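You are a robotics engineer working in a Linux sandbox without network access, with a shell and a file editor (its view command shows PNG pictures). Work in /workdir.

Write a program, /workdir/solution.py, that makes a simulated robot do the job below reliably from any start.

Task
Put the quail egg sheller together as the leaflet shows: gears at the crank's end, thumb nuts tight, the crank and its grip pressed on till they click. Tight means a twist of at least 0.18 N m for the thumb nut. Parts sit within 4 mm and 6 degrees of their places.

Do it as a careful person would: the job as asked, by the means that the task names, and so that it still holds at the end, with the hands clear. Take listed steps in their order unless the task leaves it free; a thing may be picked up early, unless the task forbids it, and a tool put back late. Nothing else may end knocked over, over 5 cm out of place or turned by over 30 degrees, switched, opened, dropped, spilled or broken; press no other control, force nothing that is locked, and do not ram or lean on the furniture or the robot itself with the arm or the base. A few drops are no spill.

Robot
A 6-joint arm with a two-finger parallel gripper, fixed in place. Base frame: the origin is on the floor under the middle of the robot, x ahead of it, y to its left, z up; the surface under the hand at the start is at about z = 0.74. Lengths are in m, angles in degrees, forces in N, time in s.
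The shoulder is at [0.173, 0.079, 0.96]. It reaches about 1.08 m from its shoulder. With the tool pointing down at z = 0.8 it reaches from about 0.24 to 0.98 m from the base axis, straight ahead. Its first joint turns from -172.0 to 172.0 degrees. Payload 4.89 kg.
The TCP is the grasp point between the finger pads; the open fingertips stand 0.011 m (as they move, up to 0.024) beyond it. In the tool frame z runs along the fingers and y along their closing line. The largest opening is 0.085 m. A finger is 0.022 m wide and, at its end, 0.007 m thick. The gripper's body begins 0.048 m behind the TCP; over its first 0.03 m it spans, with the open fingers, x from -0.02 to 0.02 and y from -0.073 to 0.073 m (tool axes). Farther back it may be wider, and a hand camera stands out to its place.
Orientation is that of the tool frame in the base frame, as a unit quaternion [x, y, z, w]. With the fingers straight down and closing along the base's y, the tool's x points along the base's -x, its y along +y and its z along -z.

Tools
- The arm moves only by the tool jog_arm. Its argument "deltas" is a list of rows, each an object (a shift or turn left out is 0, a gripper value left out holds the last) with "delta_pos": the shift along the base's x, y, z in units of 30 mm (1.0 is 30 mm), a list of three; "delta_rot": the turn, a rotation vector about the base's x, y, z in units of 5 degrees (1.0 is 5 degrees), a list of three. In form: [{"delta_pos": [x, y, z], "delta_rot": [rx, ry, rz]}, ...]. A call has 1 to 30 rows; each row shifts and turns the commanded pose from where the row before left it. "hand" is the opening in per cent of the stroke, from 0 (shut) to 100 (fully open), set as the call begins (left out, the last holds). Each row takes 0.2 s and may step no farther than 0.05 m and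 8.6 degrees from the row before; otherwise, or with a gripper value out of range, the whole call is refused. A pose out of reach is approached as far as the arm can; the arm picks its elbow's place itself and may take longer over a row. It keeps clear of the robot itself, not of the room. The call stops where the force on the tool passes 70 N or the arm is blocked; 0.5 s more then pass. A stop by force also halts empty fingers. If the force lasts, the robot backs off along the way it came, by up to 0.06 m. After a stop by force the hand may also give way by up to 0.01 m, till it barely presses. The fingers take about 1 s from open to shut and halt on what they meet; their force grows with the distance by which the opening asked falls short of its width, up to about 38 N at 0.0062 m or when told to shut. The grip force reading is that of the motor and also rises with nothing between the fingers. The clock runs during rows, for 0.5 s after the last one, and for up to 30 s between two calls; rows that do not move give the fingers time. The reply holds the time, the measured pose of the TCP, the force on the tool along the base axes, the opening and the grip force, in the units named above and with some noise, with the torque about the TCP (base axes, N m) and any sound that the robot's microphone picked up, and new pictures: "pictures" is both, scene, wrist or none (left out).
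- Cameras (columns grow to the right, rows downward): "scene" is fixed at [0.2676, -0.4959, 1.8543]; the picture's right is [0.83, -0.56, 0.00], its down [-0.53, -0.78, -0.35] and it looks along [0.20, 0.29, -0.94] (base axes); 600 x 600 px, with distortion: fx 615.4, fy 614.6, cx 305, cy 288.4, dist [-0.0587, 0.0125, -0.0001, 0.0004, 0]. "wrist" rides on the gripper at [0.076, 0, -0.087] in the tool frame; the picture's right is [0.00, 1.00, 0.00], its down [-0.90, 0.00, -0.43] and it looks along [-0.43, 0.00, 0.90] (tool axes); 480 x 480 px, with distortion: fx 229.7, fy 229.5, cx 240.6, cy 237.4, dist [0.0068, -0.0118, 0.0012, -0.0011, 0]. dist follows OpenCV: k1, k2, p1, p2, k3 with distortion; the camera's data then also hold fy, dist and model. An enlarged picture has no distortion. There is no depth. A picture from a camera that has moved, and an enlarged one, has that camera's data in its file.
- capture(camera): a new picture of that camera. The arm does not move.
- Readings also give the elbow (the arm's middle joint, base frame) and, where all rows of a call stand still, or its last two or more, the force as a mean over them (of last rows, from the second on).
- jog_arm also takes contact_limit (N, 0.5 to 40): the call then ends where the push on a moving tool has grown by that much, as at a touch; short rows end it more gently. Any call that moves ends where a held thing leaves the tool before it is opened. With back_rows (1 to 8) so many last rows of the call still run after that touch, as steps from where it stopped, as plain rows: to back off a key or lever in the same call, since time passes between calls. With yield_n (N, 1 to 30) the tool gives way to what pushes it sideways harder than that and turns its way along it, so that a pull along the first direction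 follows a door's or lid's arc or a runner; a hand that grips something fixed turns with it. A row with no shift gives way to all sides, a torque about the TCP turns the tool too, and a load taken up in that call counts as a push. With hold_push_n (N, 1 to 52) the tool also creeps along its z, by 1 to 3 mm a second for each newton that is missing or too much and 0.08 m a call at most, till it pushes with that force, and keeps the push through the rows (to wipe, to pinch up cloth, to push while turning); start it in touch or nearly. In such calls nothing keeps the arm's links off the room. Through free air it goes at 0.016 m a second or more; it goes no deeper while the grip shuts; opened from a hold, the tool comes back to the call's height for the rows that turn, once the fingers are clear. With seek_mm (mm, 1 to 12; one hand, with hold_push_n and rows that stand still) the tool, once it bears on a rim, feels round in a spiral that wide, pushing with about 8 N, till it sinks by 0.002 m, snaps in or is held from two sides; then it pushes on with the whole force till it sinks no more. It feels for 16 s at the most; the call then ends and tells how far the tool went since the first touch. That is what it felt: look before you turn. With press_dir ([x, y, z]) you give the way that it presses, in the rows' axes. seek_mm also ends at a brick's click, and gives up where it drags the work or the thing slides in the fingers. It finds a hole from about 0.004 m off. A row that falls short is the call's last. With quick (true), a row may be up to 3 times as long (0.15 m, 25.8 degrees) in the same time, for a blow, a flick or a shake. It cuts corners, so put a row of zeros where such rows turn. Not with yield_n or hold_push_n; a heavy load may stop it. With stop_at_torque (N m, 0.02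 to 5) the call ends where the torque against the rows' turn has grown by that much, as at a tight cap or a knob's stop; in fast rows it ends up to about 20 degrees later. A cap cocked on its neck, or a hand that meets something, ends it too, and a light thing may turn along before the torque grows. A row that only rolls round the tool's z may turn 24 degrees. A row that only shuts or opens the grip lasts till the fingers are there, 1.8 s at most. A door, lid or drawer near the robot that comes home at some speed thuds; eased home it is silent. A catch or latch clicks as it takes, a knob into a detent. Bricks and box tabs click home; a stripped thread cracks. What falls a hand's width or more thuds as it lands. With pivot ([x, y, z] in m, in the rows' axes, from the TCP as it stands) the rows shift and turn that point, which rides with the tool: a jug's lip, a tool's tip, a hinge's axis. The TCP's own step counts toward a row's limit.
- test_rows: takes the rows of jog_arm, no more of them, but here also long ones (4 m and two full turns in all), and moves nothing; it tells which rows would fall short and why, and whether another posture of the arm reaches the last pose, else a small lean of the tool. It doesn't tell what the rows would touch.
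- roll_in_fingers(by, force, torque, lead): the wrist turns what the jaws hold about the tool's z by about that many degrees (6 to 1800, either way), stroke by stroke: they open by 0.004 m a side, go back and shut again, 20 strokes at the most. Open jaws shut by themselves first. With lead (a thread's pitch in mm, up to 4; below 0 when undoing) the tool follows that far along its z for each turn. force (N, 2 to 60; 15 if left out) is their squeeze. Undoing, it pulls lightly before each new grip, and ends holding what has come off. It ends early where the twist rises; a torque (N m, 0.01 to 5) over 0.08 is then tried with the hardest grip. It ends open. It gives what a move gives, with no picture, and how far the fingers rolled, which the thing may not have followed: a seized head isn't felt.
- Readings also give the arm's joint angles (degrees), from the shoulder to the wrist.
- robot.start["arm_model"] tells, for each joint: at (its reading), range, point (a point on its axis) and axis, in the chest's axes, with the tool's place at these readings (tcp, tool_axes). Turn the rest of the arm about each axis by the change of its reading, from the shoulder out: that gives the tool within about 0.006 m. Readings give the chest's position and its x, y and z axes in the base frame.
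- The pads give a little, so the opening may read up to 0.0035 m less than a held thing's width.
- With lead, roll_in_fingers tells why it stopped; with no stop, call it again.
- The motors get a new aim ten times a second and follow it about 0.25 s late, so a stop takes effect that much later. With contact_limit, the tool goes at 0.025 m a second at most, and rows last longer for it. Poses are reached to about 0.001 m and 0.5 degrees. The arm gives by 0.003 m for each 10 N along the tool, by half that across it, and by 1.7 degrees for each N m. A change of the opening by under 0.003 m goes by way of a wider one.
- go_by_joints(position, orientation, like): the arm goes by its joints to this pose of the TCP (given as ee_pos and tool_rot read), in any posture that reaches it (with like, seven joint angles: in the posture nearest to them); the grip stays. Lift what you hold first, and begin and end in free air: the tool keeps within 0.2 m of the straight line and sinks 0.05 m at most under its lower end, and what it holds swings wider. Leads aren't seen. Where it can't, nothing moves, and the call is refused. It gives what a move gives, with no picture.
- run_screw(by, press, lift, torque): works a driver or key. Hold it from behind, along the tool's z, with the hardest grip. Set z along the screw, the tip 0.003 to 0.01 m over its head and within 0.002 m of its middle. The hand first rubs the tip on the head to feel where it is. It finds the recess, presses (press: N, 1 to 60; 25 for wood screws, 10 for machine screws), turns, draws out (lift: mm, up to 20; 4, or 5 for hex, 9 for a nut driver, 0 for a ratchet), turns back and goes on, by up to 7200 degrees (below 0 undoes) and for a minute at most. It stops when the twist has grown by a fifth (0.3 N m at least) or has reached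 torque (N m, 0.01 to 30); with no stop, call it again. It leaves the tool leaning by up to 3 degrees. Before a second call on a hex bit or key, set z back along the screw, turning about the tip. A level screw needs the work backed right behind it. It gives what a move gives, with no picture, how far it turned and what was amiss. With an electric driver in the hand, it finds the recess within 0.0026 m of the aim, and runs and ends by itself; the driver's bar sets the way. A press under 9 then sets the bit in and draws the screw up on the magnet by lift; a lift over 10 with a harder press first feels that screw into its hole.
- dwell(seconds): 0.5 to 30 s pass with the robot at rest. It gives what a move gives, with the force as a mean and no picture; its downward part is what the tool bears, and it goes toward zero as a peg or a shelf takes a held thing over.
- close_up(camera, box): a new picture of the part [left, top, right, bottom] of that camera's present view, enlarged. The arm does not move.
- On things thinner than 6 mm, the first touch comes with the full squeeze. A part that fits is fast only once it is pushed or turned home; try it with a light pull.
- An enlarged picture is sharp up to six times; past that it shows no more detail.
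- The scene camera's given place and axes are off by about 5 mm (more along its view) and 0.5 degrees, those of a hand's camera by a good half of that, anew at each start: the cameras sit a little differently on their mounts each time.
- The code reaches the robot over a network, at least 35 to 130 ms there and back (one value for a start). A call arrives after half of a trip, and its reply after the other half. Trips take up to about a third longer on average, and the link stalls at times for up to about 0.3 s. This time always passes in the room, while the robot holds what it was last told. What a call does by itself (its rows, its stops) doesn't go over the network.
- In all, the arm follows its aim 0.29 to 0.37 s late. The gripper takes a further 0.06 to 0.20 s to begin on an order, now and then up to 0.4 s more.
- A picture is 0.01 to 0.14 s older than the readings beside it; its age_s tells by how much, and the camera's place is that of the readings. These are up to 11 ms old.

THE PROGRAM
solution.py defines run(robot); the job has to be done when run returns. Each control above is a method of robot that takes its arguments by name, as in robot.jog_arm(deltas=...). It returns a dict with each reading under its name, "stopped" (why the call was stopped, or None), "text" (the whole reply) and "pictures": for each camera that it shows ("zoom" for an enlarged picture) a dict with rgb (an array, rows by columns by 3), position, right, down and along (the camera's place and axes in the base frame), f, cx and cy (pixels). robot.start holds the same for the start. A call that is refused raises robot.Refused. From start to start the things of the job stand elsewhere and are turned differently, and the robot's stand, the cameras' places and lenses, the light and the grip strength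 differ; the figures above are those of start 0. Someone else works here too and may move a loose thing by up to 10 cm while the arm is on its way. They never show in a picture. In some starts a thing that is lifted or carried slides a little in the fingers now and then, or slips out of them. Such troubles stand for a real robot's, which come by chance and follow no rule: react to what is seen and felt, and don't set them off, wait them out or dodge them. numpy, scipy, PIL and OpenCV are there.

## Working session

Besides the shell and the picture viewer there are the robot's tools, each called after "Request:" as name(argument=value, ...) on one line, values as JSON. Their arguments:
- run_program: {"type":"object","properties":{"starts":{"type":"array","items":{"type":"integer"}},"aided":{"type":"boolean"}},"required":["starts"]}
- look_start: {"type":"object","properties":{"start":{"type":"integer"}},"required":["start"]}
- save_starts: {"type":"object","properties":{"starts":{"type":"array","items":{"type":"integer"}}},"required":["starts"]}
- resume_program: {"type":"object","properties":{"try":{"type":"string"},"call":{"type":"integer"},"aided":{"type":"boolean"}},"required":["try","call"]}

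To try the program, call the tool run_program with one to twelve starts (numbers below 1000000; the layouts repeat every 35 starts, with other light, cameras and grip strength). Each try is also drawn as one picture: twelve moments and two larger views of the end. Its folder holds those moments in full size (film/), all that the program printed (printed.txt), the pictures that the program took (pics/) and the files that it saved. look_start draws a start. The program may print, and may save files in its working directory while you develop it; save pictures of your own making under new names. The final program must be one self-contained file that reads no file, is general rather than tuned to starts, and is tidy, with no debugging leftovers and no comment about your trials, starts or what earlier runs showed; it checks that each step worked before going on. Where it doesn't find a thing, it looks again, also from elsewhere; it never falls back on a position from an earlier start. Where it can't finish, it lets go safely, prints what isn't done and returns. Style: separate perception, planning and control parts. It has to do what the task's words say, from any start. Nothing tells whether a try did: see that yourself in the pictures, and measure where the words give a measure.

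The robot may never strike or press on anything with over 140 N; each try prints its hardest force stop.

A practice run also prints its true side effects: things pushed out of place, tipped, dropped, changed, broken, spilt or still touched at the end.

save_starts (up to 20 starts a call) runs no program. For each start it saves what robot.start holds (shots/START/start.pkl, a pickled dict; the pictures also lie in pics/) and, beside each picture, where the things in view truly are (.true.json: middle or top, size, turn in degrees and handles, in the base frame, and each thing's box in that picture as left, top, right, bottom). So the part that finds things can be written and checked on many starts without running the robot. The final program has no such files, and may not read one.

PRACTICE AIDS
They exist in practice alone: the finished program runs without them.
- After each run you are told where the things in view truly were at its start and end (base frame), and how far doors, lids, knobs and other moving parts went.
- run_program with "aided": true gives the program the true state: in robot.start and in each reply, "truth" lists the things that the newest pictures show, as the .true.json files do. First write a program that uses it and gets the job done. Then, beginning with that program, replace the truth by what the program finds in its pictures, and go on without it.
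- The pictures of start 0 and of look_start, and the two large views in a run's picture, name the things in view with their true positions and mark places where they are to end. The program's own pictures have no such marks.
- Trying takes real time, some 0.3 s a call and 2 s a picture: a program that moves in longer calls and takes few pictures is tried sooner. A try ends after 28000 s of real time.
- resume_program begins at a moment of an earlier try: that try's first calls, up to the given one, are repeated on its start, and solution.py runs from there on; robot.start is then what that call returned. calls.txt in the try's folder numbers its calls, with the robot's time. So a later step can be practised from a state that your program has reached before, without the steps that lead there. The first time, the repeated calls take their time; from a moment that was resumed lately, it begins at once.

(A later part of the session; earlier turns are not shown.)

```bash
cd /workdir && cat src/i_job.py
```

```text
# ==================================================================================================
# The job
# ==================================================================================================

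SURE = 0.42                     # the quality from which a thing counts as seen
TIGHT, TIGHTENING = 0.19, 0.25  # N m: the twist that a nut must bear, and the one it is given
OUTLOOKS = ((576, 0), (620, 110), (520, -110))
TROUBLES = (Trouble, ValueError, IndexError, cv2.error)


class Scout:
    """Moves the camera about to find things, and keeps the world up to date."""

    def __init__(self, hand):
        self.hand, self.arm, self.world = hand, hand.arm, hand.world
        self.mirages = []       # things that seemed to be there from afar, and were not

    def overview(self, x, sideways):
        """Pictures of the whole table from high above."""
        views, places = [], np.array([-520, -180, 160]) + sideways
        for y in places if self.arm.pose[1, 3] < places[1] else places[::-1]:
            for pitch, lefts in ((0, (0, 7 / 16)), (-25, (7 / 32,)))[:2 if y == places[1] else 1]:
                tool = tool_pose((x, y, self.world.table + 493), 0, pitch)
                while self.arm.kinematics.posture(tool) is None and tool[0, 3] > 400:
                    tool[:2, 3] *= 0.97
                self.hand.go(tool, FULL_GAP)
                screens = [apply(self.arm.pose, screen) for screen in self.hand.screens()]
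                views += [self.hand.eye.take((left, 0), 9 / 16, screens) for left in lefts]
        return views

    def chart(self, views, kind=None):
        if kind and kind.name == "leaflet":
            return Chart(views, (550, -500), (1100, 200), self.world.table, 4, kind.shape.radius)
        return Chart(views, (270, -850), (920, 420), self.world.table, 3, 200)

    def first_look(self):
        """Finds the frame, calibrates the camera on it, and then finds all the other things."""
        world = self.world
        self.arm.line(shift(z=max(world.table + 400 - self.arm.pose[2, 3], 0)) @ self.arm.aim, opening=FULL_GAP)
        for outlook in OUTLOOKS:
            views = self.overview(*outlook)
            if not world.seated:
                frames = spot(self.chart(views), views, KINDS["frame"], [], 1)[:2]
                frame = next((frame for frame in frames if self.calibrate(frame, views)), None)
                if frame is None:
                    continue
                world.things, world.seated = [frame], {"frame": frame}
            self.take_stock(views)
            if all(len(world.all(kind.name)) == kind.count for kind in KINDS.values() if kind.long):
                break
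        if not world.seated:
            raise Trouble("the sheller's frame is not to be seen")

    def calibrate(self, frame, views):
        """Finds how the camera sits, and the table's height, from views of the frame; gives whether it could."""
        poses = []
        for yaw, pitch, aside in ((-90, 0, 0.3), (0, 24, 0), (0, -28, 0), (90, 0, 0.3), (90, 0, -0.3), (-90, 0, -0.3)):
            tool = tool_pose((0, 0, 0), yaw + heading(frame.centre), pitch)
            tool = shift(*frame.centre - apply(tool @ CAMERA_IN_TOOL, 330 * unit([aside, -0.35, 1]))) @ tool
            tool[2, 3] = max(tool[2, 3], self.world.table + 300)
            if self.arm.kinematics.posture(tool) is not None:
                poses.append(tool)
        near, mount = self.hand.visit(poses, frame.points, 20), self.hand.eye.mount
        frame.pose = refine(views + near, frame.kind.shape, frame.pose, spreads=(5, 4, 3, 2, 1, 0.5, 0.3),
                            count=500, mount=mount)
        frame.quality = quality(near, frame.kind, frame.pose)
        if frame.quality < SURE:
            mount.offset = np.eye(4)
            return False
        self.world.table = apply(frame.pose, (-22, 0, 0))[2]
        frame.pose = shift(*frame.pose[:2, 3], self.world.table) @ turn(Z * heading(frame.pose[:3, 0]))
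        return True

    def take_stock(self, views, thorough=()):
        """Keeps the loose things that the views bear out, and searches the views for the others."""
        world, chart = self.world, self.chart(views)
        for thing in world.without(*world.seated.values()):
            again = confirm(views, thing.kind, [thing.pose], world.without(thing), world.table)
            if not thing.kind.level and not (again and again[0].quality > 0.3):
                world.things.remove(thing)
        for kind in KINDS.values():
            wanted = kind.count - len(world.all(kind.name))
            if wanted:
                mirages = [thing for thing in self.mirages if thing.kind is kind]
                found = spot(self.chart(views, kind) if kind.name == "leaflet" else chart, views, kind, world.things,
                             wanted + len(mirages), kind.name in thorough)
                found.sort(key=lambda thing: sum(length(thing.centre - other.centre) < 15 for other in mirages))
                world.things += [thing for thing in found if thing.quality > 0.2][:wanted]
        world.stale = False

    def study(self, thing):
        """Looks closely at a thing, and round it if it is gone, to learn just how it lies; gives whether it could."""
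        world = self.world
        for reach in (20, 130, 20)[not thing.quality:]:
            views = self.hand.look_round(thing, reach + 10)
            found = examine(views, thing, world.without(thing), world.table, reach)
            if found.quality >= (SURE if reach == 20 else 0.25):
                thing.pose, thing.quality = found.pose, found.quality
                if reach == 20:
                    return True
            elif reach > 20:
                break
        return False

    def find(self, step):
        """A loose part for a step, looking again and from elsewhere if need be."""
        world = self.world

        def urgency(thing):
            return bool(thing.quality), length(thing.centre - step.seat(world)[:3, 3]) > 90, thing.centre[0]

        for outlook in (None, *OUTLOOKS)[world.stale:]:
            if outlook:
                views = self.overview(*outlook)
                self.look_at_sheller()
                self.take_stock(views, [step.kind])
            thing = min(world.loose(step.kind), key=urgency, default=None)
            if thing and self.study(thing):
                return thing
            if thing:
                world.things.remove(thing)
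                self.mirages.append(thing)
        raise Trouble(f"the {step.kind} is not to be found")

    def track_sheller(self, views):
        """Brings the sheller's pose up to date; gives how far it has moved."""
        world, sheller = self.world, self.world.sheller()
        shape, screens = sheller.kind.shape, screens_near(sheller, world.without(*world.seated.values()))
        pose = refine(views, shape, sheller.pose, screens, LEVEL, count=1000)
        sheller.quality = support(views, shape, pose, screens, count=1000)
        if sheller.quality < SURE:
            found = examine(views, sheller, [], world.table, 130)
            if found.quality > sheller.quality:
                pose, sheller.quality = refine(views, shape, found.pose, screens, LEVEL, count=1000), found.quality
        world.frame.quality = sheller.quality
        if sheller.quality < 0.3:
            world.stale = True
            raise Trouble("the sheller is not where it was")
        world.move_sheller(pose)
        return length(apply(pose, shape.corners) - apply(sheller.pose, shape.corners)).max()

    def look_at_sheller(self):
        """Views of the whole sheller, whose pose is brought up to date."""
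        self.track_sheller(self.hand.look_round(self.world.frame, 110))
        views = self.hand.look_round(self.world.frame, 45)
        self.track_sheller(views)
        return views

    def line_up(self, step, views):
        """From just over its seat, measures the held part and what it goes on; gives whether that is still there."""
        world, view = self.world, self.hand.look_at_held()
        sheller, base = world.sheller(), world.seated[step.base]
        if view.shows(sheller.points[:400]).mean() < 0.1 and world.held.kind.long:
            return True
        pose = refine([view], sheller.kind.shape, sheller.pose, (), Doubt((0.5, 0.5, 0.1), (0.02, 0.02, 0.05)),
                      (1, 0.5, 0.3), 1000)
        if support([view], sheller.kind.shape, pose, spread=0.8, count=1000) < 0.2:
            return False
        if base is world.frame:
            world.move_sheller(blend(sheller.pose, pose, 0.5))
        else:
            pose = refine([*views, view, view], base.kind.shape, base.pose, screens_near(base, world.without()),
                          Doubt((1, 1, 0.2), (0.3, 0.3, 3)), (1, 0.5, 0.3))
            base.pose = base.kind.nearest_like(pose, base.pose)
        return True


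class Fitter:
    """Puts the parts in their places, one step after the other."""

    def __init__(self, hand, scout):
        self.hand, self.scout = hand, scout
        self.arm, self.world, self.planner = hand.arm, hand.world, hand.planner

    def do(self, step):
        """Fits one part, trying again after whatever goes wrong."""
        spoilt = []
        for _ in range(10):
            try:
                thing = self.scout.find(step)
                if self.fit(step, thing, spoilt):
                    self.world.seated[step.name] = thing
                    return
            except TROUBLES as trouble:
                print(f"{step.name}: {trouble}")
                self.hand.let_go()
        raise Trouble(f"the {step.name} could not be fitted")

    def fit(self, step, thing, spoilt):
        """Brings a part to its seat, or else a move nearer to that; gives whether it sits."""
        hand, kind, seat = self.hand, thing.kind, step.seat(self.world)
        if not step.finish and np.less(kind.apart(thing.pose, seat), (3, 5)).all():
            thing.pose = kind.nearest_like(thing.pose, seat)
            return True
        reaches = self.planner.to_seat(thing, step, spoilt)
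        if reaches is None:
            self.make_way(thing, spoilt)
            return False
        reach, there = reaches[0], inverse(seat) @ thing.pose
        spoilt.append(reach.grasp)
        hand.take(thing, reach)
        started = length(there[:2, 3]) < 2.5 and there[2, 3] < step.gates[0] - 4 and there[2, 2] > 0.98
        if not (step.finish and started):
            hand.lift()
            reach = self.insert(step, reaches[1])
        if step.finish == "screw":
            self.screw()
        elif step.finish == "click":
            self.click(step)
        hand.release(max(reach.opening, self.arm.gap))
        if not self.sits(step, thing, hand.look_round(thing, 20)):
            raise Trouble("it does not sit in its place")
        return True

    def insert(self, step, reach):
        """Carries the held part to the sheller and lowers it till it is guided; gives the reach that it took."""
        hand, world, held = self.hand, self.world, self.world.held
        for _ in range(4):
            sheller = world.sheller()
            above = sheller.points[:, 2].max() + 12 - apply(reach.tool, hand.body())[:, 2].min()
            poses = self.planner.side_views(shift(z=above) @ reach.tool, hand.body(), hand.screens(), sheller)
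            views = hand.visit(poses, sheller.points, 30)
            moved = self.scout.track_sheller(views)
            reach = self.replan(step, reach)
            if moved > 15:
                continue
            hand.go(shift(z=step.gates[0] + 26) @ reach.tool)
            if not self.scout.line_up(step, views):
                continue
            reach = self.replan(step, reach)
            if hand.lower(reach.tool, step.gates, reach.rise or (4 if step.finish else -1.5), step.guided):
                return reach
            if held.kind.thin:
                break
            hand.lift()
        raise Trouble("it does not go in")

    def replan(self, step, reach):
        """The reach to the seat for the part as it now lies in the fingers."""
        reach = self.planner.seat_site(self.world.held, step, reach.pose).best(self.hand.grasp)
        if reach is None:
            raise Trouble("it cannot be fitted as it lies in the fingers")
        return reach

    def screw(self):
        """Runs the held nut down its stud, and measures the twist that it then bears."""
        arm = self.arm
        for _ in range(8):
            stopped = arm.roll(1800, torque=TIGHTENING, lead=1.0)
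            if "nothing" in stopped:
                break
            if stopped and arm.twist(TIGHTENING) >= TIGHT:
                return
        raise Trouble("it does not get tight")

    def click(self, step):
        """Presses the held part on till it clicks, or is home already."""
        arm, hand, kind = self.arm, self.hand, self.world.held.kind
        tool = kind.nearest_like(step.seat(self.world), arm.pose @ hand.hold) @ inverse(hand.hold)
        if turned(tool, arm.aim) > 2:
            arm.line(shift(z=arm.aim[2, 3] - tool[2, 3]) @ tool, 1, contact_limit=10)
        for force in (8, 14, 20, 24):
            stuck = force > 8 and arm.pose[2, 3] - tool[2, 3] > step.gates[0] - 3
            if arm.press(force, **({"seek_mm": 3} if stuck else {})):
                return
            if arm.pose[2, 3] - tool[2, 3] < -4:
                break
        if abs(arm.pose[2, 3] - tool[2, 3]) > 3:
            raise Trouble("it did not click")

    def sits(self, step, thing, views):
        """Whether the views show a part in its place; its pose is brought up to date."""
        kind, seat = thing.kind, step.seat(self.world)
        seen = on_seat(views, kind, seat, thing.pose, screens_near(thing, self.world.without()))
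        thing.pose, thing.quality = kind.nearest_like(seen.pose, seat), seen.quality
        return thing.quality > 0.35 and np.less(kind.apart(thing.pose, seat), (3, 4)).all()

    def make_way(self, thing, spoilt):
        """Lays a part that cannot be fitted as it lies down in a better way, or takes a neighbour away from it."""
        world, skin = self.world, cKDTree(thing.points)
        gaps = {other: skin.query(other.points[:200])[0].min() for other in world.without(*world.seated.values())
                if not (other.kind.level or other.kind.holder)}
        for other in sorted((other for other in gaps if gaps[other] < 60), key=gaps.get):
            reaches = (other is thing or self.scout.study(other)) and self.planner.to_free_place(other, spoilt)
            if reaches:
                spoilt.append(reaches[0].grasp)
                self.hand.take(other, reaches[0])
                self.hand.lift()
                self.hand.put_down(reaches[1])
                return
        world.stale = True
        raise Trouble("there is no way to take hold of it")

    def inspect(self, steps):
        """Looks the finished sheller over, and fits again any outer part that is no longer in its place."""
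        views = self.scout.look_at_sheller()
        for step in steps:
            if step.base != "frame" or step.kind == "catcher":
                thing = self.world.seated[step.name]
                if not self.sits(step, thing, views) and not self.sits(step, thing, self.hand.look_round(thing, 20)):
                    del self.world.seated[step.name]
                    self.do(step)


def run(robot):
    hand = Hand(robot)
    scout, steps = Scout(hand), leaflet_steps(1)
    fitter = Fitter(hand, scout)
    try:
        scout.first_look()
        steps = leaflet_steps(1 if hand.world.frame.pose[0, 1] > 0 else -1)
        for step in steps:
            fitter.do(step)
        fitter.inspect(steps)
        print("The sheller is put together.")
    except TROUBLES as trouble:
        hand.let_go()
        missing = [step.name for step in steps if step.name not in hand.world.seated]
        print(f"Stopped: {trouble}. Not done: {', '.join(missing) or 'the last look at the sheller'}.")
```

```bash
cd /workdir && cat src/a_geometry.py src/b_shapes.py
```

```text
"""Puts the quail egg sheller together in the order of its leaflet.

Lengths are in mm and angles in degrees.  A pose is a 4 x 4 matrix, in the robot's base frame
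unless its name says otherwise.  The parts of the program, in order: geometry, the shapes of the
things, perception, planning, control, and the job itself.
"""
import contextlib
import functools
import itertools
from dataclasses import dataclass

import cv2
import numpy as np
from scipy import ndimage
from scipy.spatial import cKDTree
from scipy.spatial.transform import Rotation

# ==================================================================================================
# Geometry
# ==================================================================================================

X, Y, Z = np.eye(3)


def shift(x=0.0, y=0.0, z=0.0):
    pose = np.eye(4)
    pose[:3, 3] = x, y, z
    return pose


def turn(vector, about=(0.0, 0.0, 0.0)):
    """The turn by a rotation vector about a point."""
    pose = np.eye(4)
    pose[:3, :3] = cv2.Rodrigues(np.radians(np.asarray(vector, float)))[0]
    pose[:3, 3] = about - pose[:3, :3] @ about
    return pose


def from_axes(x, z, origin):
    """The pose with this z axis whose x axis comes nearest to the given one."""
    z = unit(z)
    y = unit(np.cross(z, x))
    pose = np.eye(4)
    pose[:3] = np.column_stack([np.cross(y, z), y, z, origin])
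    return pose


def inverse(pose):
    result = np.eye(4)
    result[:3, :3] = pose[:3, :3].T
    result[:3, 3] = -pose[:3, :3].T @ pose[:3, 3]
    return result


def apply(pose, points):
    return np.asarray(points, float) @ pose[:3, :3].T + pose[:3, 3]


def length(vectors):
    return np.linalg.norm(vectors, axis=-1)


def unit(vectors):
    vectors = np.asarray(vectors, float)
    return vectors / np.maximum(length(vectors), 1e-12)[..., None]


def rotation_vector(pose):
    return Rotation.from_matrix(pose[:3, :3]).as_rotvec(degrees=True)


def turned(pose, other):
    """The angle of the turn from one pose to another."""
    return np.degrees(np.arccos(np.clip(((pose[:3, :3] * other[:3, :3]).sum() - 1) / 2, -1.0, 1.0)))


def angle_between(a, b):
    return np.degrees(np.arccos(np.clip(unit(a) @ unit(b), -1.0, 1.0)))


def swing(a, b, about=(0.0, 0.0, 0.0)):
    """The least turn about a point that takes direction a to direction b."""
    axis = np.cross(a, b)
    if length(axis) < 1e-9:
        axis = max(np.cross(a, X), np.cross(a, Y), key=length)
    return turn(unit(axis) * angle_between(a, b), about)


def heading(vector):
    return np.degrees(np.arctan2(vector[1], vector[0]))


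def towards(angle):
    return np.array([np.cos(np.radians(angle)), np.sin(np.radians(angle)), 0.0])


def wrapped(angle):
    return (angle + 180.0) % 360.0 - 180.0


def blend(start, end, share):
    """The pose that lies the given share of the way from one pose to another."""
    pose = turn(rotation_vector(end @ inverse(start)) * share) @ start
    pose[:3, 3] = start[:3, 3] + (end[:3, 3] - start[:3, 3]) * share
    return pose


def thinned(items, count):
    """At most so many of the items, evenly picked."""
    return items[np.linspace(0, len(items) - 1, min(int(count), len(items))).round().astype(int)]


def cross2(a, b):
    return a[..., 0] * b[..., 1] - a[..., 1] * b[..., 0]


def skin(rings):
    """Triangles over a stack of closed anticlockwise rings, facing out where the stack rises."""
    rings = np.asarray(rings, float)
    a, d = rings[:-1], rings[1:]
    b, c = np.roll(a, -1, axis=1), np.roll(d, -1, axis=1)
    return np.concatenate([np.stack([a, b, c], 2), np.stack([a, c, d], 2)]).reshape(-1, 3, 3)


def lathe(profile, at=(0.0, 0.0), sides=32):
    """A body of revolution about z from its (radius, height) profile."""
    angles = np.linspace(0, 2 * np.pi, sides, endpoint=False)
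    circle = np.column_stack([np.cos(angles), np.sin(angles), 0 * angles])
    circle *= 1 + (np.pi / sides) ** 2 / 4
    return skin([circle * radius + (*at, height) for radius, height in profile])


def prism(outline, low, high):
    """An anticlockwise outline in x and y, drawn out along z."""
    outline = np.asarray(outline, float)
    left, ears = list(range(len(outline))), []
    while len(left) > 2:
        a, b, c = outline[left[:3]]
        rest = outline[left[3:]]
        covered = np.all([cross2(q - p, rest - p) >= 0 for p, q in ((a, b), (b, c), (c, a))], 0)
        if cross2(b - a, c - b) >= 0 and not covered.any():
            ears.append(left[:3])
            del left[1]
        else:
            left = left[1:] + left[:1]
    bottom, top = (np.column_stack([outline, np.full(len(outline), z)]) for z in (low, high))
    return np.concatenate([skin([bottom, top]), top[ears], bottom[ears][:, ::-1]])


def rectangle(x0, x1, y0, y1, radius=0.0):
    """An anticlockwise outline, with rounded corners if a radius is given."""
    centres = [(x1 - radius, y1 - radius), (x0 + radius, y1 - radius),
               (x0 + radius, y0 + radius), (x1 - radius, y0 + radius)]
    steps = np.linspace(0, 90, 6) if radius else [0]
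    return np.array([centre + radius * towards(90 * k + step)[:2]
                     for k, centre in enumerate(centres) for step in steps])


def block(x0, x1, y0, y1, z0, z1, radius=0.0):
    return prism(rectangle(x0, x1, y0, y1, radius), z0, z1)


def along_x(triangles):
    """Lays a body made along z along x, with its x and y becoming y and z."""
    return triangles[..., [2, 0, 1]]


class Shape:
    """A triangle mesh, with the edges that can show in a picture and points all over its skin."""

    def __init__(self, *bodies, crease=32.0):
        triangles = np.concatenate(bodies)
        normals = np.cross(triangles[:, 1] - triangles[:, 0], triangles[:, 2] - triangles[:, 0])
        real = length(normals) > 1e-6
        self.triangles, areas, normals = triangles[real], length(normals[real]) / 2, unit(normals[real])
        self.corners, index = np.unique(self.triangles.reshape(-1, 3).round(4), axis=0,
                                        return_inverse=True)
        faces = {}
        for face, (a, b, c) in enumerate(index.reshape(-1, 3)):
            for edge in ((a, b), (b, c), (c, a)):
                faces.setdefault((min(edge), max(edge)), []).append(face)
        sides = normals[[(beside[0], beside[-1]) for beside in faces.values()]]
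        bend = np.degrees(np.arccos(np.clip((sides[:, 0] * sides[:, 1]).sum(1), -1, 1)))
        bend[[len(beside) == 1 for beside in faces.values()]] = 180.0
        self.edges = self.corners[list(faces)][bend > 1]
        self.edge_sides = sides[bend > 1]
        self.sharp = bend[bend > 1] > crease
        self.open = bend[bend > 1] == 180.0
        self.centre = (self.corners.min(0) + self.corners.max(0)) / 2
        self.radius = length(self.corners - self.centre).max()
        self.points = self._spread(areas)

    def _spread(self, areas, spacing=3.0):
        random = np.random.default_rng(0)
        count = int(4 * areas.sum() / spacing ** 2)
        chosen = self.triangles[random.choice(len(areas), count, p=areas / areas.sum())]
        points = (random.dirichlet(np.ones(3), count)[..., None] * chosen).sum(1)
        points = np.concatenate([self.corners, points])
        return random.permutation(points[np.unique(points // spacing, axis=0, return_index=True)[1]])


# ==================================================================================================
# The shapes of the things.  Each has z up as it sits in the sheller, and x towards the gears.
# ==================================================================================================

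WALL_INSIDE, WALL_OUTSIDE, WALL_TOP, FLOOR = 84.2, 96.1, 95.0, 13.7
ROLLER_Y, ROLLER_Z, SPIRAL_Y, SPIRAL_Z, PANE_Y = 12.0, 48.0, 26.0, 74.1, 43.2
STUD, BUSH, RING, MOUTH = (90.5, 40.0), (106.0, -31.8), (-133.3, 0.0), (22.0, -6.0)
STUD_TOP, COVER_TOP, CRANK_ARM = 115.0, 100.0, 36.0
ROUGH_TABLE = 740.0
BOARD, SOCKET = 10.0, (98.0, 0.0)


def frame_shape():
    def slot(y, axle, top):
        side = [(5.3, top), (3.4, top - 4), (3.4, axle - 3)]
        return [(y + dy, z) for dy, z in side] + [(y - dy, z) for dy, z in side[::-1]]

    def wall(middle):
        return [(-50, FLOOR), (50, FLOOR), (50, WALL_TOP), *slot(SPIRAL_Y, SPIRAL_Z, WALL_TOP),
                *middle, (-50, WALL_TOP)]

    def roller_slots(top):
        return slot(ROLLER_Y, ROLLER_Z, top) + slot(-ROLLER_Y, ROLLER_Z, top)

    outlet = [(18.8, WALL_TOP), (18.8, 59), *roller_slots(59), (-31.1, 59), (-31.1, WALL_TOP)]
    bodies = [block(-166.7, 122.9, -61.7, 61.7, 5, FLOOR),
              along_x(prism(wall(roller_slots(WALL_TOP)), WALL_INSIDE, WALL_OUTSIDE)),
              along_x(prism(wall(outlet), -WALL_OUTSIDE, -WALL_INSIDE)),
              lathe([(28.9, FLOOR), (28.9, 20.3), (24.4, 20.3), (24.4, FLOOR)], RING),
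              lathe([(8.8, FLOOR), (8.8, 30.1), (6.5, 30.1), (4.4, 27)], BUSH, 20)]
    for side in (1, -1):
        bodies.append(lathe([(3, WALL_TOP), (3, STUD_TOP - 1), (2, STUD_TOP), (0, STUD_TOP)],
                            side * np.array(STUD), 14))
        bodies.append(block(-70.2, 70.2, *sorted([side * 30.1, side * 33.9]), FLOOR, 18))
        for rib in (1, -1):
            a, b = sorted([side * PANE_Y + rib * 1.95, side * PANE_Y + rib * 6.8])
            outline = [(a, FLOOR), (b, FLOOR), (b, 91.4), (b - 1.5, 94.9), (a + 1.5, 94.9), (a, 91.4)]
            bodies += [along_x(prism(outline, 78.2, WALL_INSIDE)),
                       along_x(prism(outline, -WALL_INSIDE, -78.2))]
    return Shape(*bodies)


def roller_shape(radius, gear):
    body = [(3, 81.6), (radius - 1.8, 81.6), (radius, 79.8)]
    profile = [(0, -100), (3, -100), *[(r, -x) for r, x in body], *body[::-1],
               (3, 98.3), (gear, 98.3), (gear, 105.3), (3, 105.3), (3, 108), (0, 108)]
    return Shape(along_x(lathe(profile, sides=24)))


def pan_shape():
    rings = [np.column_stack([rectangle(-82 + inset, 82 - inset, -29 + inset, 29 - inset, 6.5 - inset),
                              np.full(24, z)]) for inset, z in ((0, 1), (0, 15), (1.1, 17.6), (1.8, 2))]
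    return Shape(skin(rings), block(-80.2, 80.2, -27.2, 27.2, 0, 2, 4.7))


def cover_shape():
    holes = [(20, MOUTH), (3.6, STUD), (3.6, -np.array(STUD)), (7.55, BUSH)]
    return Shape(block(-102, 122, -52, 52, 0, 5, 6.5), block(-51.5, -12.5, -3.7, 11.7, 5, 24.5, 2.5),
                 *[lathe([(radius, 5), (radius, 4.99)], at) for radius, at in holes])


def crank_shape():
    hub = [(0, 1.8), (4.2, 1.8), (5.85, 0), (10.8, 0), (10.8, 16), (5.85, 16), (4.2, 14.2), (0, 14.2)]
    return Shape(lathe(hub), block(8.5, 43.8, -5.6, 5.6, 0.3, 8.5, 2),
                 lathe([(3, 8.5), (3, 24), (2, 25), (0, 25)], (CRANK_ARM, 0), 16))


def rack_shape():
    bodies = [block(-115, 124, -168, 142, 0, BOARD), block(-115, 124, 136, 142, BOARD, 31)]
    for x in (-93, 87):
        notches = [(y + dy, z) for y in (-29, -83, -133) for dy, z in ((4, 37), (4, 28), (-4, 28), (-4, 37))]
        bodies.append(along_x(prism([(-155, BOARD), (-11, BOARD), (-11, 37), *notches, (-155, 37)], x, x + 6)))
    for x, y, side in itertools.product((-56, 64), (87, 119), (-8, 2)):
        bodies.append(block(x - 8, x + 8, y + side, y + side + 6, BOARD, 24))
    return Shape(*bodies)


def board_shape():
    return Shape(block(-127, 127, -153, 150, 0, BOARD), block(-127, 127, 144, 150, BOARD, 31),
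                 lathe([(12, BOARD), (12, 30), (4.5, 30)], SOCKET, 20))


def leaflet_shape():
    panels = [block(x, x + 100, y, y + 87, 1, 1.01)
              for x, y in itertools.product(range(-200, 200, 100), range(13, 270, 87))]
    return Shape(*[apply(turn(X * 60), body) for body in (block(-212, 212, 0, 305, 0, 1), *panels)])


SHAPES = {
    "leaflet": leaflet_shape(),
    "rack": rack_shape(),
    "board": board_shape(),
    "frame": frame_shape(),
    "catcher": Shape(lathe([(0, 0), (22, 0), (23.4, 2), (23.4, 8.2), (27.5, 38.2), (24.1, 38.2),
                            (20.6, 4), (0, 4)], sides=40)),
    "pan": pan_shape(),
    "roller": roller_shape(11, 11.6),
    "spiral": roller_shape(9, 17.2),
    "pane": Shape(block(-82.9, 82.9, -1.4, 1.4, 0.2, 80)),
    "cover": cover_shape(),
    "nut": Shape(lathe([(0, 1), (3, 1), (4.1, 0), (7.75, 0), (7.75, 5.1), (13.7, 5.1), (13.7, 17),
                        (4.1, 17), (3, 16), (0, 16)])),
    "shaft": Shape(lathe([(0, 0), (3, 0), (4, 1), (4, 20), (7.05, 24.4), (7.05, 41.4), (4, 46.4),
                          (4, 72), (7.05, 75.9), (7.05, 108), (4, 108), (4, 119), (3, 120), (0, 120)],
                         sides=24)),
    "hopper": Shape(lathe([(16.2, 0), (18, 0), (19.4, 2), (19.4, 7.3), (27, 7.3), (27, 41.8),
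                           (23.4, 41.8), (23.4, 20), (16.2, 7.3), (16.2, 0)], sides=40)),
    "crank": crank_shape(),
    "stopper": Shape(lathe([(0, 0), (20, 0), (22.5, 3), (22.5, 7.5), (26.85, 7.5), (26.85, 10),
                            (7.85, 10), (7.85, 24.5), (5.6, 26.3), (0, 26.3)], sides=40)),
    "grip": Shape(lathe([(0, 1.5), (3.1, 1.5), (4.5, 0), (8.95, 0), (8.95, 24), (5.6, 27), (0, 27)])),
}

# Each colour as its ranges of log(red / green), log(blue / green) and brightness.
COLOURS = {
    "red": ((0.5, 9), (-0.36, 0.3), (0.15, 9)),
    "pink": ((0.24, 9), (-0.2, 0.3), (0.15, 9)),
    "orange": ((0.28, 0.75), (-9, -0.42), (0.15, 9)),
    "wood": ((0.07, 0.38), (-0.6, -0.13), (0.2, 9)),
    "blue": ((-9, -0.22), (0.1, 9), (0.1, 9)),
    "teal": ((-0.36, -0.05), (-0.15, 0.12), (0.15, 9)),
    "dark": ((-0.17, 0.17), (-0.2, 0.22), (-9, 0.42)),
    "pale": ((-0.1, 0.17), (-0.24, 0.16), (0.3, 9)),
    "grey": ((-0.17, 0.2), (-0.25, 0.24), (-9, 9)),
    "ground": ((-0.14, 0.36), (-0.56, 0.2), (-9, 9)),
}

FULL_GAP = 85.0
CAMERA_IN_TOOL = from_axes(Y, [-0.4304, 0, 0.9026], [76.3, 0, -87.0])


def fingertip(gap):
    """How far the fingertips stand beyond the tool point at an opening."""
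    return np.sqrt(57.15 ** 2 - (gap / 2 - 5.5) ** 2) - 32.8


def hand_pieces(gap):
    """The hand's +y half as convex pieces: an outline in the tool's y and z, and a span in its x."""
    y, z = gap / 2, fingertip(gap)
    knuckle_y, knuckle_z = 64 + 0.08 * gap, -66 - 0.28 * gap
    return [
        (rectangle(y, y + 7, z - 38, z), -11, 11),
        (rectangle(y + 7, y + 13.5, z - 38, z - 5), -8, 8),
        ([(y + 1.5, z - 57), (y + 32, z - 57), (y + 32, z - 46), (y + 14, z - 37), (y + 1.5, z - 37)],
         -15, 15),
        ([(6, -77), (20, -80), (y + 14, z - 48), (y + 2, z - 43)], -19.5, 19.5),
        ([(knuckle_y - 16, knuckle_z - 8), (knuckle_y + 2, knuckle_z - 4), (y + 33, z - 48),
          (y + 18, z - 52)], -14, 14),
        ([(0, -100), (44, -100), (44, -78), (21, -48), (0, -48)], -16, 16),
        (rectangle(0, 39, -200, -83), -39, 39),
        (rectangle(0, 18, -125, -80), -53, 0),
        (rectangle(0, 14, -125, -79), 0, 99),
    ]


def hand_triangles(gap):
    """The fingers and the palm, which stand in the hand camera's view."""
    half = np.concatenate([along_x(prism(*piece)) for piece in hand_pieces(gap)[:6]])
    return np.concatenate([half, half * (-1, -1, 1)])
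```

```bash
cd /workdir && cat src/b_tkinds.py src/g_grasp.py
```

```text
@dataclass(eq=False)
class Kind:
    """A sort of thing: how it looks, how it can lie and which turns leave it the same."""
    name: str
    paint: dict                 # the least share of it that shows in each colour
    ups: tuple = (Z,)           # its own directions that can point up at rest, the usual one first
    axis: np.ndarray = None     # it is round about this axis
    flips: tuple = ()           # half a turn about each of these leaves it the same
    count: int = 1
    heights: tuple = (0, BOARD)     # of its lowest point over the table, as a rule
    yaws: tuple = (0, 360)      # the range of its heading
    bears: bool = False         # other things lie on it
    holder: str = None          # the thing that can hold it upright
    holds: tuple = ()           # and its poses there
    shape: Shape = None

    def __post_init__(self):
        self.shape = self.shape or SHAPES[self.name]

    @property
    def long(self):
        return self.shape.radius > 50

    @property
    def thin(self):
        """Whether the hand camera sees only its edge when it is held."""
        return np.ptp(self.shape.corners, axis=0).min() < 5

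    @property
    def level(self):
        """Whether it always stands flat on the table."""
        return len(self.heights) == 1

    def likes(self, step=360):
        """The turns that leave it the same, in such steps where it is round."""
        if self.axis is not None:
            return [turn(self.axis * angle) for angle in range(0, 360, step)]
        return [np.eye(4)] + [turn(flip * 180, self.shape.centre) for flip in self.flips]

    def nearest_like(self, pose, other):
        """Of the poses that look the same as this one, the one least turned from the other."""
        if self.axis is None:
            return min((pose @ like for like in self.likes()), key=lambda like: turned(like, other))
        like = swing(other[:3, :3] @ self.axis, pose[:3, :3] @ self.axis) @ other
        like[:3, 3] = pose[:3, 3]
        return like

    def apart(self, pose, other):
        """How far, and by what angle, two poses of it are apart."""
        centre = self.shape.centre
        return length(apply(pose, centre) - apply(other, centre)), turned(self.nearest_like(pose, other), other)


KINDS = {kind.name: kind for kind in [
    Kind("frame", {"pale": 0.5}, heights=(0,)),
    Kind("leaflet", {"pale": 0.4}, heights=(0,), yaws=(-130, -50)),
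    Kind("rack", {"wood": 0.4}, heights=(0,), bears=True),
    Kind("board", {"wood": 0.4}, heights=(0,), bears=True),
    Kind("cover", {"red": 0.8}, (Z, unit([-0.15, 0, -1]))),
    Kind("pane", {"teal": 0.3}, (Y,), flips=(X, Y, Z), count=2,
         holder="rack", holds=(shift(4, 87, BOARD), shift(4, 119, BOARD))),
    Kind("roller", {"orange": 0.7}, axis=X, heights=(0, BOARD, 20), count=2),
    Kind("spiral", {"pale": 0.5, "pink": 0.07}, axis=X, heights=(-2.5, 5, 15)),
    Kind("pan", {"grey": 0.6}, (Z, -Z), flips=(Z,)),
    Kind("catcher", {"blue": 0.8}, (Z, unit([1, 0, 0.11]), -Z), axis=Z),
    Kind("stopper", {"red": 0.8}, (Z, unit([-0.61, 0, -0.79]), -Z), axis=Z),
    Kind("hopper", {"pale": 0.5}, (Z, X, -Z), axis=Z),
    Kind("shaft", {"grey": 0.2}, (X,), axis=Z, holder="board", holds=(shift(*SOCKET, BOARD),)),
    Kind("crank", {"dark": 0.7}, (Z, unit([0.12, 1, 0]), unit([0.12, -1, 0]), unit([0.2, 0, -1]))),
    Kind("nut", {"dark": 0.6}, (Z, X, -Z), axis=Z, count=2),
    Kind("grip", {"red": 0.8}, (Z, X, -Z), axis=Z),
]}


@dataclass(eq=False)
class Thing:
    kind: Kind
    pose: np.ndarray
    quality: float = 0.0        # how well the pictures bore it out when it was last seen

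    @property
    def centre(self):
        return apply(self.pose, self.kind.shape.centre)

    @property
    def points(self):
        return apply(self.pose, self.kind.shape.points)

    @property
    def triangles(self):
        return apply(self.pose, self.kind.shape.triangles)


@dataclass(eq=False)
class Grasp:
    """A way to hold a part: the tool's pose in the part's own frame, and the width between the pads."""
    pose: np.ndarray
    width: float
    cost: float = 0.0
    fitting: bool = True        # the part can be fitted when it is held so


def pinches(centre, width, depths, cost=0.0, closing=Y, approach=-Z, pitches=(0,), asides=(0,), fitting=True):
    """Grasps across a point, with the fingertips so deep beyond it and pitched about the closing line."""
    level = from_axes(np.cross(closing, approach), approach, centre)
    return [Grasp(level @ turn(Y * pitch) @ shift(aside, 0, depth - fingertip(width)) @ turn(Z * half), width,
                  cost + 0.4 * (depths[0] - depth) + 0.2 * abs(aside), fitting)
            for depth, pitch, aside, half in itertools.product(depths, pitches, asides, (0, 180))]


def turning_pinches(centre, width, depths):
    """Slanted grasps, by which a part can be laid on another side."""
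    pitches = [side * pitch for pitch in (30, 45, 60, 90, 120, 135, 150) for side in (1, -1)] + [180]
    return pinches(centre, width, depths, 2.0, pitches=pitches, asides=(0, 4, -4), fitting=False)


def roller_pinches(middle, width):
    return [grasp for x in (0, -16, 16, -34, 34)
            for grasp in pinches((middle + x, 0, 0), width, (5, 3.5), abs(x) / 10)
            + pinches((middle + x, 0, 0), width, (2.2,), 5 + abs(x) / 10)]


SLANTS = (15, -15, 30, -30)
GRASPS = {
    "catcher": (pinches((0, 0, 36), 55, (12, 8)) + pinches((0, 0, 36), 55, (10,), 2, pitches=SLANTS)
                + pinches((0, 25, 32), 3.4, (7,), 5, unit([0, 1, -0.125]), unit([0, -0.125, -1]))
                + turning_pinches((0, 0, 32), 54, (10, 5, 0))),
    "pan": (pinches((0, 0, 10), 58, (4, 1)) + pinches((0, 28, 10), 2, (4, 1), 2)
            + turning_pinches((0, 0, 9), 58, (4, 0))),
    "roller": roller_pinches(4, 22),
    "spiral": roller_pinches(9, 19),
    "pane": pinches((0, 0, 74), 3, (7, 5, 3)),
    "cover": pinches((-24, 4, 15), 16, (7.5, 4)) + pinches((-24, 4, 15), 16, (3,), 3, pitches=SLANTS),
    "nut": pinches((0, 0, 11), 27.4, (5.5, 3)) + turning_pinches((0, 0, 10), 27.4, (5, 2, 0)),
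    "shaft": (pinches((0, 0, 100), 14, (9,))
              + pinches((0, 0, 100), 14, (5, 2, 0), 3, pitches=(*SLANTS, 45, -45, 60, -60), asides=(0, 4, -4))),
    "hopper": (pinches((0, 0, 28), 54, (6, 0)) + pinches((0, 0, 28), 54, (6,), 2, pitches=SLANTS)
               + pinches((0, 25.2, 35), 3.6, (6,), 5) + turning_pinches((0, 0, 23), 54, (8, 3))),
    "crank": pinches((0, 0, 9), 21.6, (6, 3)) + turning_pinches((0, 0, 8), 21.6, (4, 1)),
    "stopper": (pinches((0, 0, 18), 15.7, (5, 3)) + pinches((0, 0, 19), 15.7, (4, 2), 2, pitches=SLANTS)
                + turning_pinches((0, 0, 8.7), 53.7, (6, 2))),
    "grip": pinches((0, 0, 15), 17.9, (7, 2)) + turning_pinches((0, 0, 13), 17.9, (5, 2, 0)),
}


@dataclass
class Reach:
    """A grasp at one pose of its part, how far the fingers can open there, and how far above it they must stay."""
    grasp: Grasp
    pose: np.ndarray
    opening: float
    rise: float = 0.0
    cost: float = 0.0

    @property
    def tool(self):
        return self.pose @ self.grasp.pose


@dataclass
class Step:
    """One part's way into the sheller."""
    name: str
    kind: str
    base: str                   # the step whose part it sits on
    place: np.ndarray           # its pose on that part
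    gates: tuple                # heights over the seat at which it enters something, the highest first
    guided: float = 2.5         # the height from which it can go nowhere but to its seat
    finish: str = None          # "screw" or "click"

    def seat(self, world):
        return world.seated[self.base].pose @ self.place


def leaflet_steps(far):
    """The steps in the leaflet's order; of a pair, the part on the frame's far side (y = ±1) comes first."""
    def pair(kind, place, *rest):
        return [Step(f"{which} {kind}", kind, "frame", shift(side * place[0], side * place[1], place[2]), *rest)
                for which, side in (("first", far), ("second", -far))]

    return [Step("catcher", "catcher", "frame", shift(*RING, FLOOR), (7,)),
            Step("pan", "pan", "frame", shift(z=FLOOR), (WALL_TOP - FLOOR, 4.5)),
            *pair("roller", (0, ROLLER_Y, ROLLER_Z), (59, 50, 14), 8),
            Step("spiral", "spiral", "frame", shift(0, SPIRAL_Y, SPIRAL_Z), (38, 30, 24), 10),
            *pair("pane", (0, PANE_Y, FLOOR), (WALL_TOP - FLOOR,), 45),
            Step("cover", "cover", "frame", shift(z=WALL_TOP), (STUD_TOP - WALL_TOP,), 10),
            *pair("nut", (*STUD, COVER_TOP), (STUD_TOP - COVER_TOP, 7), 9, "screw"),
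            Step("shaft", "shaft", "frame", shift(*BUSH, FLOOR), (COVER_TOP - FLOOR, 64, 16.5, 10.5), 12),
            Step("hopper", "hopper", "cover", shift(*MOUTH, -2.3), (7.3,)),
            Step("crank", "crank", "shaft", shift(z=108), (12,), 14, "click"),
            Step("stopper", "stopper", "hopper", shift(z=34.3), (7.5,)),
            Step("grip", "grip", "crank", shift(CRANK_ARM, 0, 8.5), (16.5,), 18.5, "click")]


class Site:
    """Some poses of a thing (each with a cost) at which the hand may take it up or let it go."""

    def __init__(self, planner, thing, poses, taking, rises=(0,)):
        self.kinematics, self.table, self.poses, self.rises = planner.kinematics, planner.world.table, poses, rises
        self.slacks, self.least = ((9, 5, 3), 1.0) if taking else ((6, 3, 1.8), 0.4)
        centre, others = poses[0][0][:3, 3], planner.world.without(thing)
        x, y = np.mgrid[-160:160:4, -160:160:4].reshape(2, -1) + centre[:2, None]
        points = np.concatenate([np.column_stack([x, y, np.full(x.size, self.table)])]
                                + [other.points for other in others])
        self.all_round = cKDTree(points[::8])
        points = points[length(points - centre) < 230]
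        self.obstacles = points[points[:, 2] > ground(points, others, self.table) - 1]

    def best(self, grasp):
        """The best reach for a grasp that the hand has room for and the arm gets to, or None."""
        options, best = [], None
        for pose, cost in self.poses:
            tool = pose @ grasp.pose
            lean = angle_between(tool[:3, 2], -Z)
            if lean < 63:
                cost += (lean / 35) ** 2 + abs(lean_and_yaw(tool)[1] - heading(tool[:3, 3])) / 250
                options += [(cost + 0.4 * rise, pose, rise) for rise in self.rises]
        for cost, pose, rise in sorted(options, key=lambda option: option[0]):
            if best and best.cost < cost + 1.5:
                break
            cramp, opening = self._opening(shift(z=rise) @ pose @ grasp.pose, grasp.width)
            if cost + cramp < (best.cost if best else np.inf) and self._within_reach(pose @ grasp.pose):
                best = Reach(grasp, pose, opening, rise, cost + cramp)
        return best

    def _opening(self, tool, width):
        """How cramped the hand is at a pose, and how far it had best open there."""
        options = [(np.inf, width)]
        for slack in self.slacks if hand_clearance(tool, width, self.obstacles) >= self.least else ():
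            opening = min(width + 2 * slack, FULL_GAP)
            room = min(hand_clearance(tool @ shift(z=-back), opening, self.obstacles) for back in (0, 20, 42))
            if room >= self.least:
                options.append((6 / (room + 0.5) + 6 / slack, opening))
            if room > 4:
                break
        return min(options)

    def _within_reach(self, tool):
        joints = self.kinematics.posture(tool)
        if joints is None or self.kinematics.posture(shift(z=90) @ tool) is None:
            return False
        wrist = self.kinematics.wrist(joints)
        return min(self.all_round.query(wrist)[0].min(), wrist[:, 2].min() - self.table) > WRIST_RADIUS + 8


class Planner:
    """Chooses grasps, places to lay things down and places to look from."""

    def __init__(self, kinematics, world, eye):
        self.kinematics, self.world, self.eye = kinematics, world, eye

    def terrain(self, margin=15, floor=35):
        return Terrain(self.world.without(), self.world.table + floor, margin)

    def transfer(self, thing, goal, fitting, spoilt=()):
        """The best pair of reaches that takes a thing to a site, or None; spoilt grasps are the last choice."""
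        kind = thing.kind
        start = Site(self, thing, [(thing.pose @ like, 0.0) for like in kind.likes(15)], True)
        best, lowest = None, np.inf
        for grasp in sorted(GRASPS[kind.name], key=lambda grasp: grasp.cost):
            cost = grasp.cost + 3 * spoilt.count(grasp)
            if cost + 3 > lowest or fitting and not grasp.fitting:
                continue
            if hand_clearance(grasp.pose, min(grasp.width + 6, FULL_GAP), kind.shape.points) < 0.5:
                continue
            take = start.best(grasp)
            leave = take and goal.best(grasp)
            if leave and cost + take.cost + leave.cost < lowest:
                best, lowest = (take, leave), cost + take.cost + leave.cost
        return best

    def seat_site(self, thing, step, near=None):
        """A part's seat as a site; if a pose is given, the part is best turned as it is there."""
        poses = [step.seat(self.world) @ like for like in thing.kind.likes(10 if thing.kind.long else 15)]
        rises = [rise for rise in (0, 3, 6, 9) if rise < step.guided and not (rise and step.finish)]
        return Site(self, thing, [(pose, 0.0 if near is None else turned(pose, near) / 10) for pose in poses],
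                    False, rises)

    def to_seat(self, thing, step, spoilt=()):
        return self.transfer(thing, self.seat_site(thing, step), True, spoilt)

    def free_sites(self, thing, ups):
        """Sites in the open for a thing, one for each of these directions of it to point up."""
        place = self.free_place(thing)
        for up in ups:
            stance = Stance(thing.kind.shape, swing(up, Z)).pose
            yield Site(self, thing, [(shift(*place) @ turn(Z * yaw) @ stance, 0.0) for yaw in range(0, 360, 30)], False)

    def to_free_place(self, thing, spoilt=()):
        """Reaches that lay a thing down in the open, as nearly the right way up as one move can."""
        ups = sorted(thing.kind.ups, key=lambda up: angle_between(up, thing.kind.ups[0]))
        return next(filter(None, (self.transfer(thing, site, False, spoilt) for site in self.free_sites(thing, ups))), None)

    def free_place(self, thing):
        """A point on level ground near a thing and in easy reach, with room all round it."""
        world, others = self.world, self.world.without(thing)
        x, y = np.mgrid[250:900:5, -850:450:5]
        points = np.column_stack([x.ravel(), y.ravel(), np.zeros(x.size)])
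        points[:, 2] = ground(points, others, world.table)
        hull = cv2.convexHull(np.concatenate([other.points[:, :2] for other in others if other.kind.level])
                              .astype(np.float32))
        inside = cv2.fillConvexPoly(np.zeros(x.shape, np.uint8), ((hull - (250, -850)) / 5)[..., ::-1].astype(int), 1)
        heights = points[:, 2].reshape(x.shape)
        even = (inside > 0) & (ndimage.maximum_filter(heights, 5) == ndimage.minimum_filter(heights, 5))
        bare = Terrain(others, world.table, 0).under(points).reshape(x.shape) < world.table + BOARD + 2
        level_room, free_room = (5 * ndimage.distance_transform_edt(mask).ravel() - thing.kind.shape.radius
                                 for mask in (even, bare))
        stretch = np.maximum(np.abs(length(points[:, :2] - self.kinematics.points[0, :2]) - 600) - 130, 0)
        merit = (3 * np.minimum(level_room, 25) + np.minimum(free_room, 90) + 5 * np.minimum(free_room, 0)
                 - 0.05 * length(points - thing.centre) - stretch)
        return points[merit.argmax()]

    def shown(self, tool, screens, points, others):
        """The share of the points that the camera would see; the screens ride with the tool."""
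        return self.eye.camera(tool, [apply(tool, screen) for screen in screens]).shows(points, others).mean()

    def viewpoints(self, thing, yaw, farther=0):
        """Three tool poses from which the empty hand's camera sees a thing from different sides."""
        terrain, others = self.terrain(), screens_near(thing, self.world.without())
        level = tool_pose((0, 0, 0), heading(thing.centre) + np.clip(wrapped(yaw - heading(thing.centre)), -100, 100))
        fingers, options = [hand_triangles(FULL_GAP)], []
        for side, slant in itertools.product(range(0, 360, 30), (0.38, 0.15, 0.65)):
            way = unit(slant * towards(side) - Z)
            aimed = swing(level[:3, :3] @ unit([-0.08, 0, 1]), way) @ level
            for distance in np.array([250, 310, 400]) + thing.kind.shape.radius / 2 + farther:
                tool = shift(*thing.centre - distance * way - (aimed @ CAMERA_IN_TOOL)[:3, 3]) @ aimed
                if self.roomy(tool, terrain):
                    merit = self.shown(tool, fingers, thing.points[:60], others) - abs(slant - 0.38) - distance / 2000
                    options.append((merit, way, tool))
                    break
        if len(options) < 3:
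            return [tool for _, _, tool in options]
        merits, ways, tools = map(np.array, zip(*options))
        threes = np.array(list(itertools.combinations(range(len(options)), 3)))
        apart = length(ways[threes] - ways[np.roll(threes, 1, axis=1)]).min(1)
        return list(tools[threes[(merits[threes].sum(1) + 4 * np.minimum(apart, 0.6)).argmax()]])

    def roomy(self, tool, terrain):
        """Whether the arm gets to a pose with its open hand and its wrist well above the terrain."""
        joints = self.kinematics.posture(tool)
        if joints is None:
            return False
        balls = self.kinematics.wrist(joints)[:, None] + WRIST_RADIUS * np.array([X, -X, Y, -Y, -Z])
        return terrain.headroom(np.concatenate([apply(tool, hand_points(FULL_GAP)), *balls])) > 35

    def side_views(self, tool, body, screens, sheller):
        """Two poses, turned like the tool, from which the camera sees the sheller past the held part."""
        terrain, poses = self.terrain(), []
        ahead, aside = unit(tool[:3, 0] * (1, 1, 0)), unit(tool[:3, 1] * (1, 1, 0))
        for side in (1, -1):
            options = []
            for forward, sideways in itertools.product((-110, -55, 0, 55), (50, 110)):
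                pose = shift(*forward * ahead + side * sideways * aside + 30 * Z) @ tool
                pose = shift(z=max(25 - terrain.headroom(apply(pose, body)), 0)) @ pose
                if self.kinematics.posture(pose) is not None:
                    merit = self.shown(pose, screens, sheller.points[:80], ())
                    options.append((merit - length(pose[:3, 3] - tool[:3, 3]) / 1000, pose))
            poses += [pose for _, pose in sorted(options, key=lambda option: -option[0])[:1]]
        return poses
```

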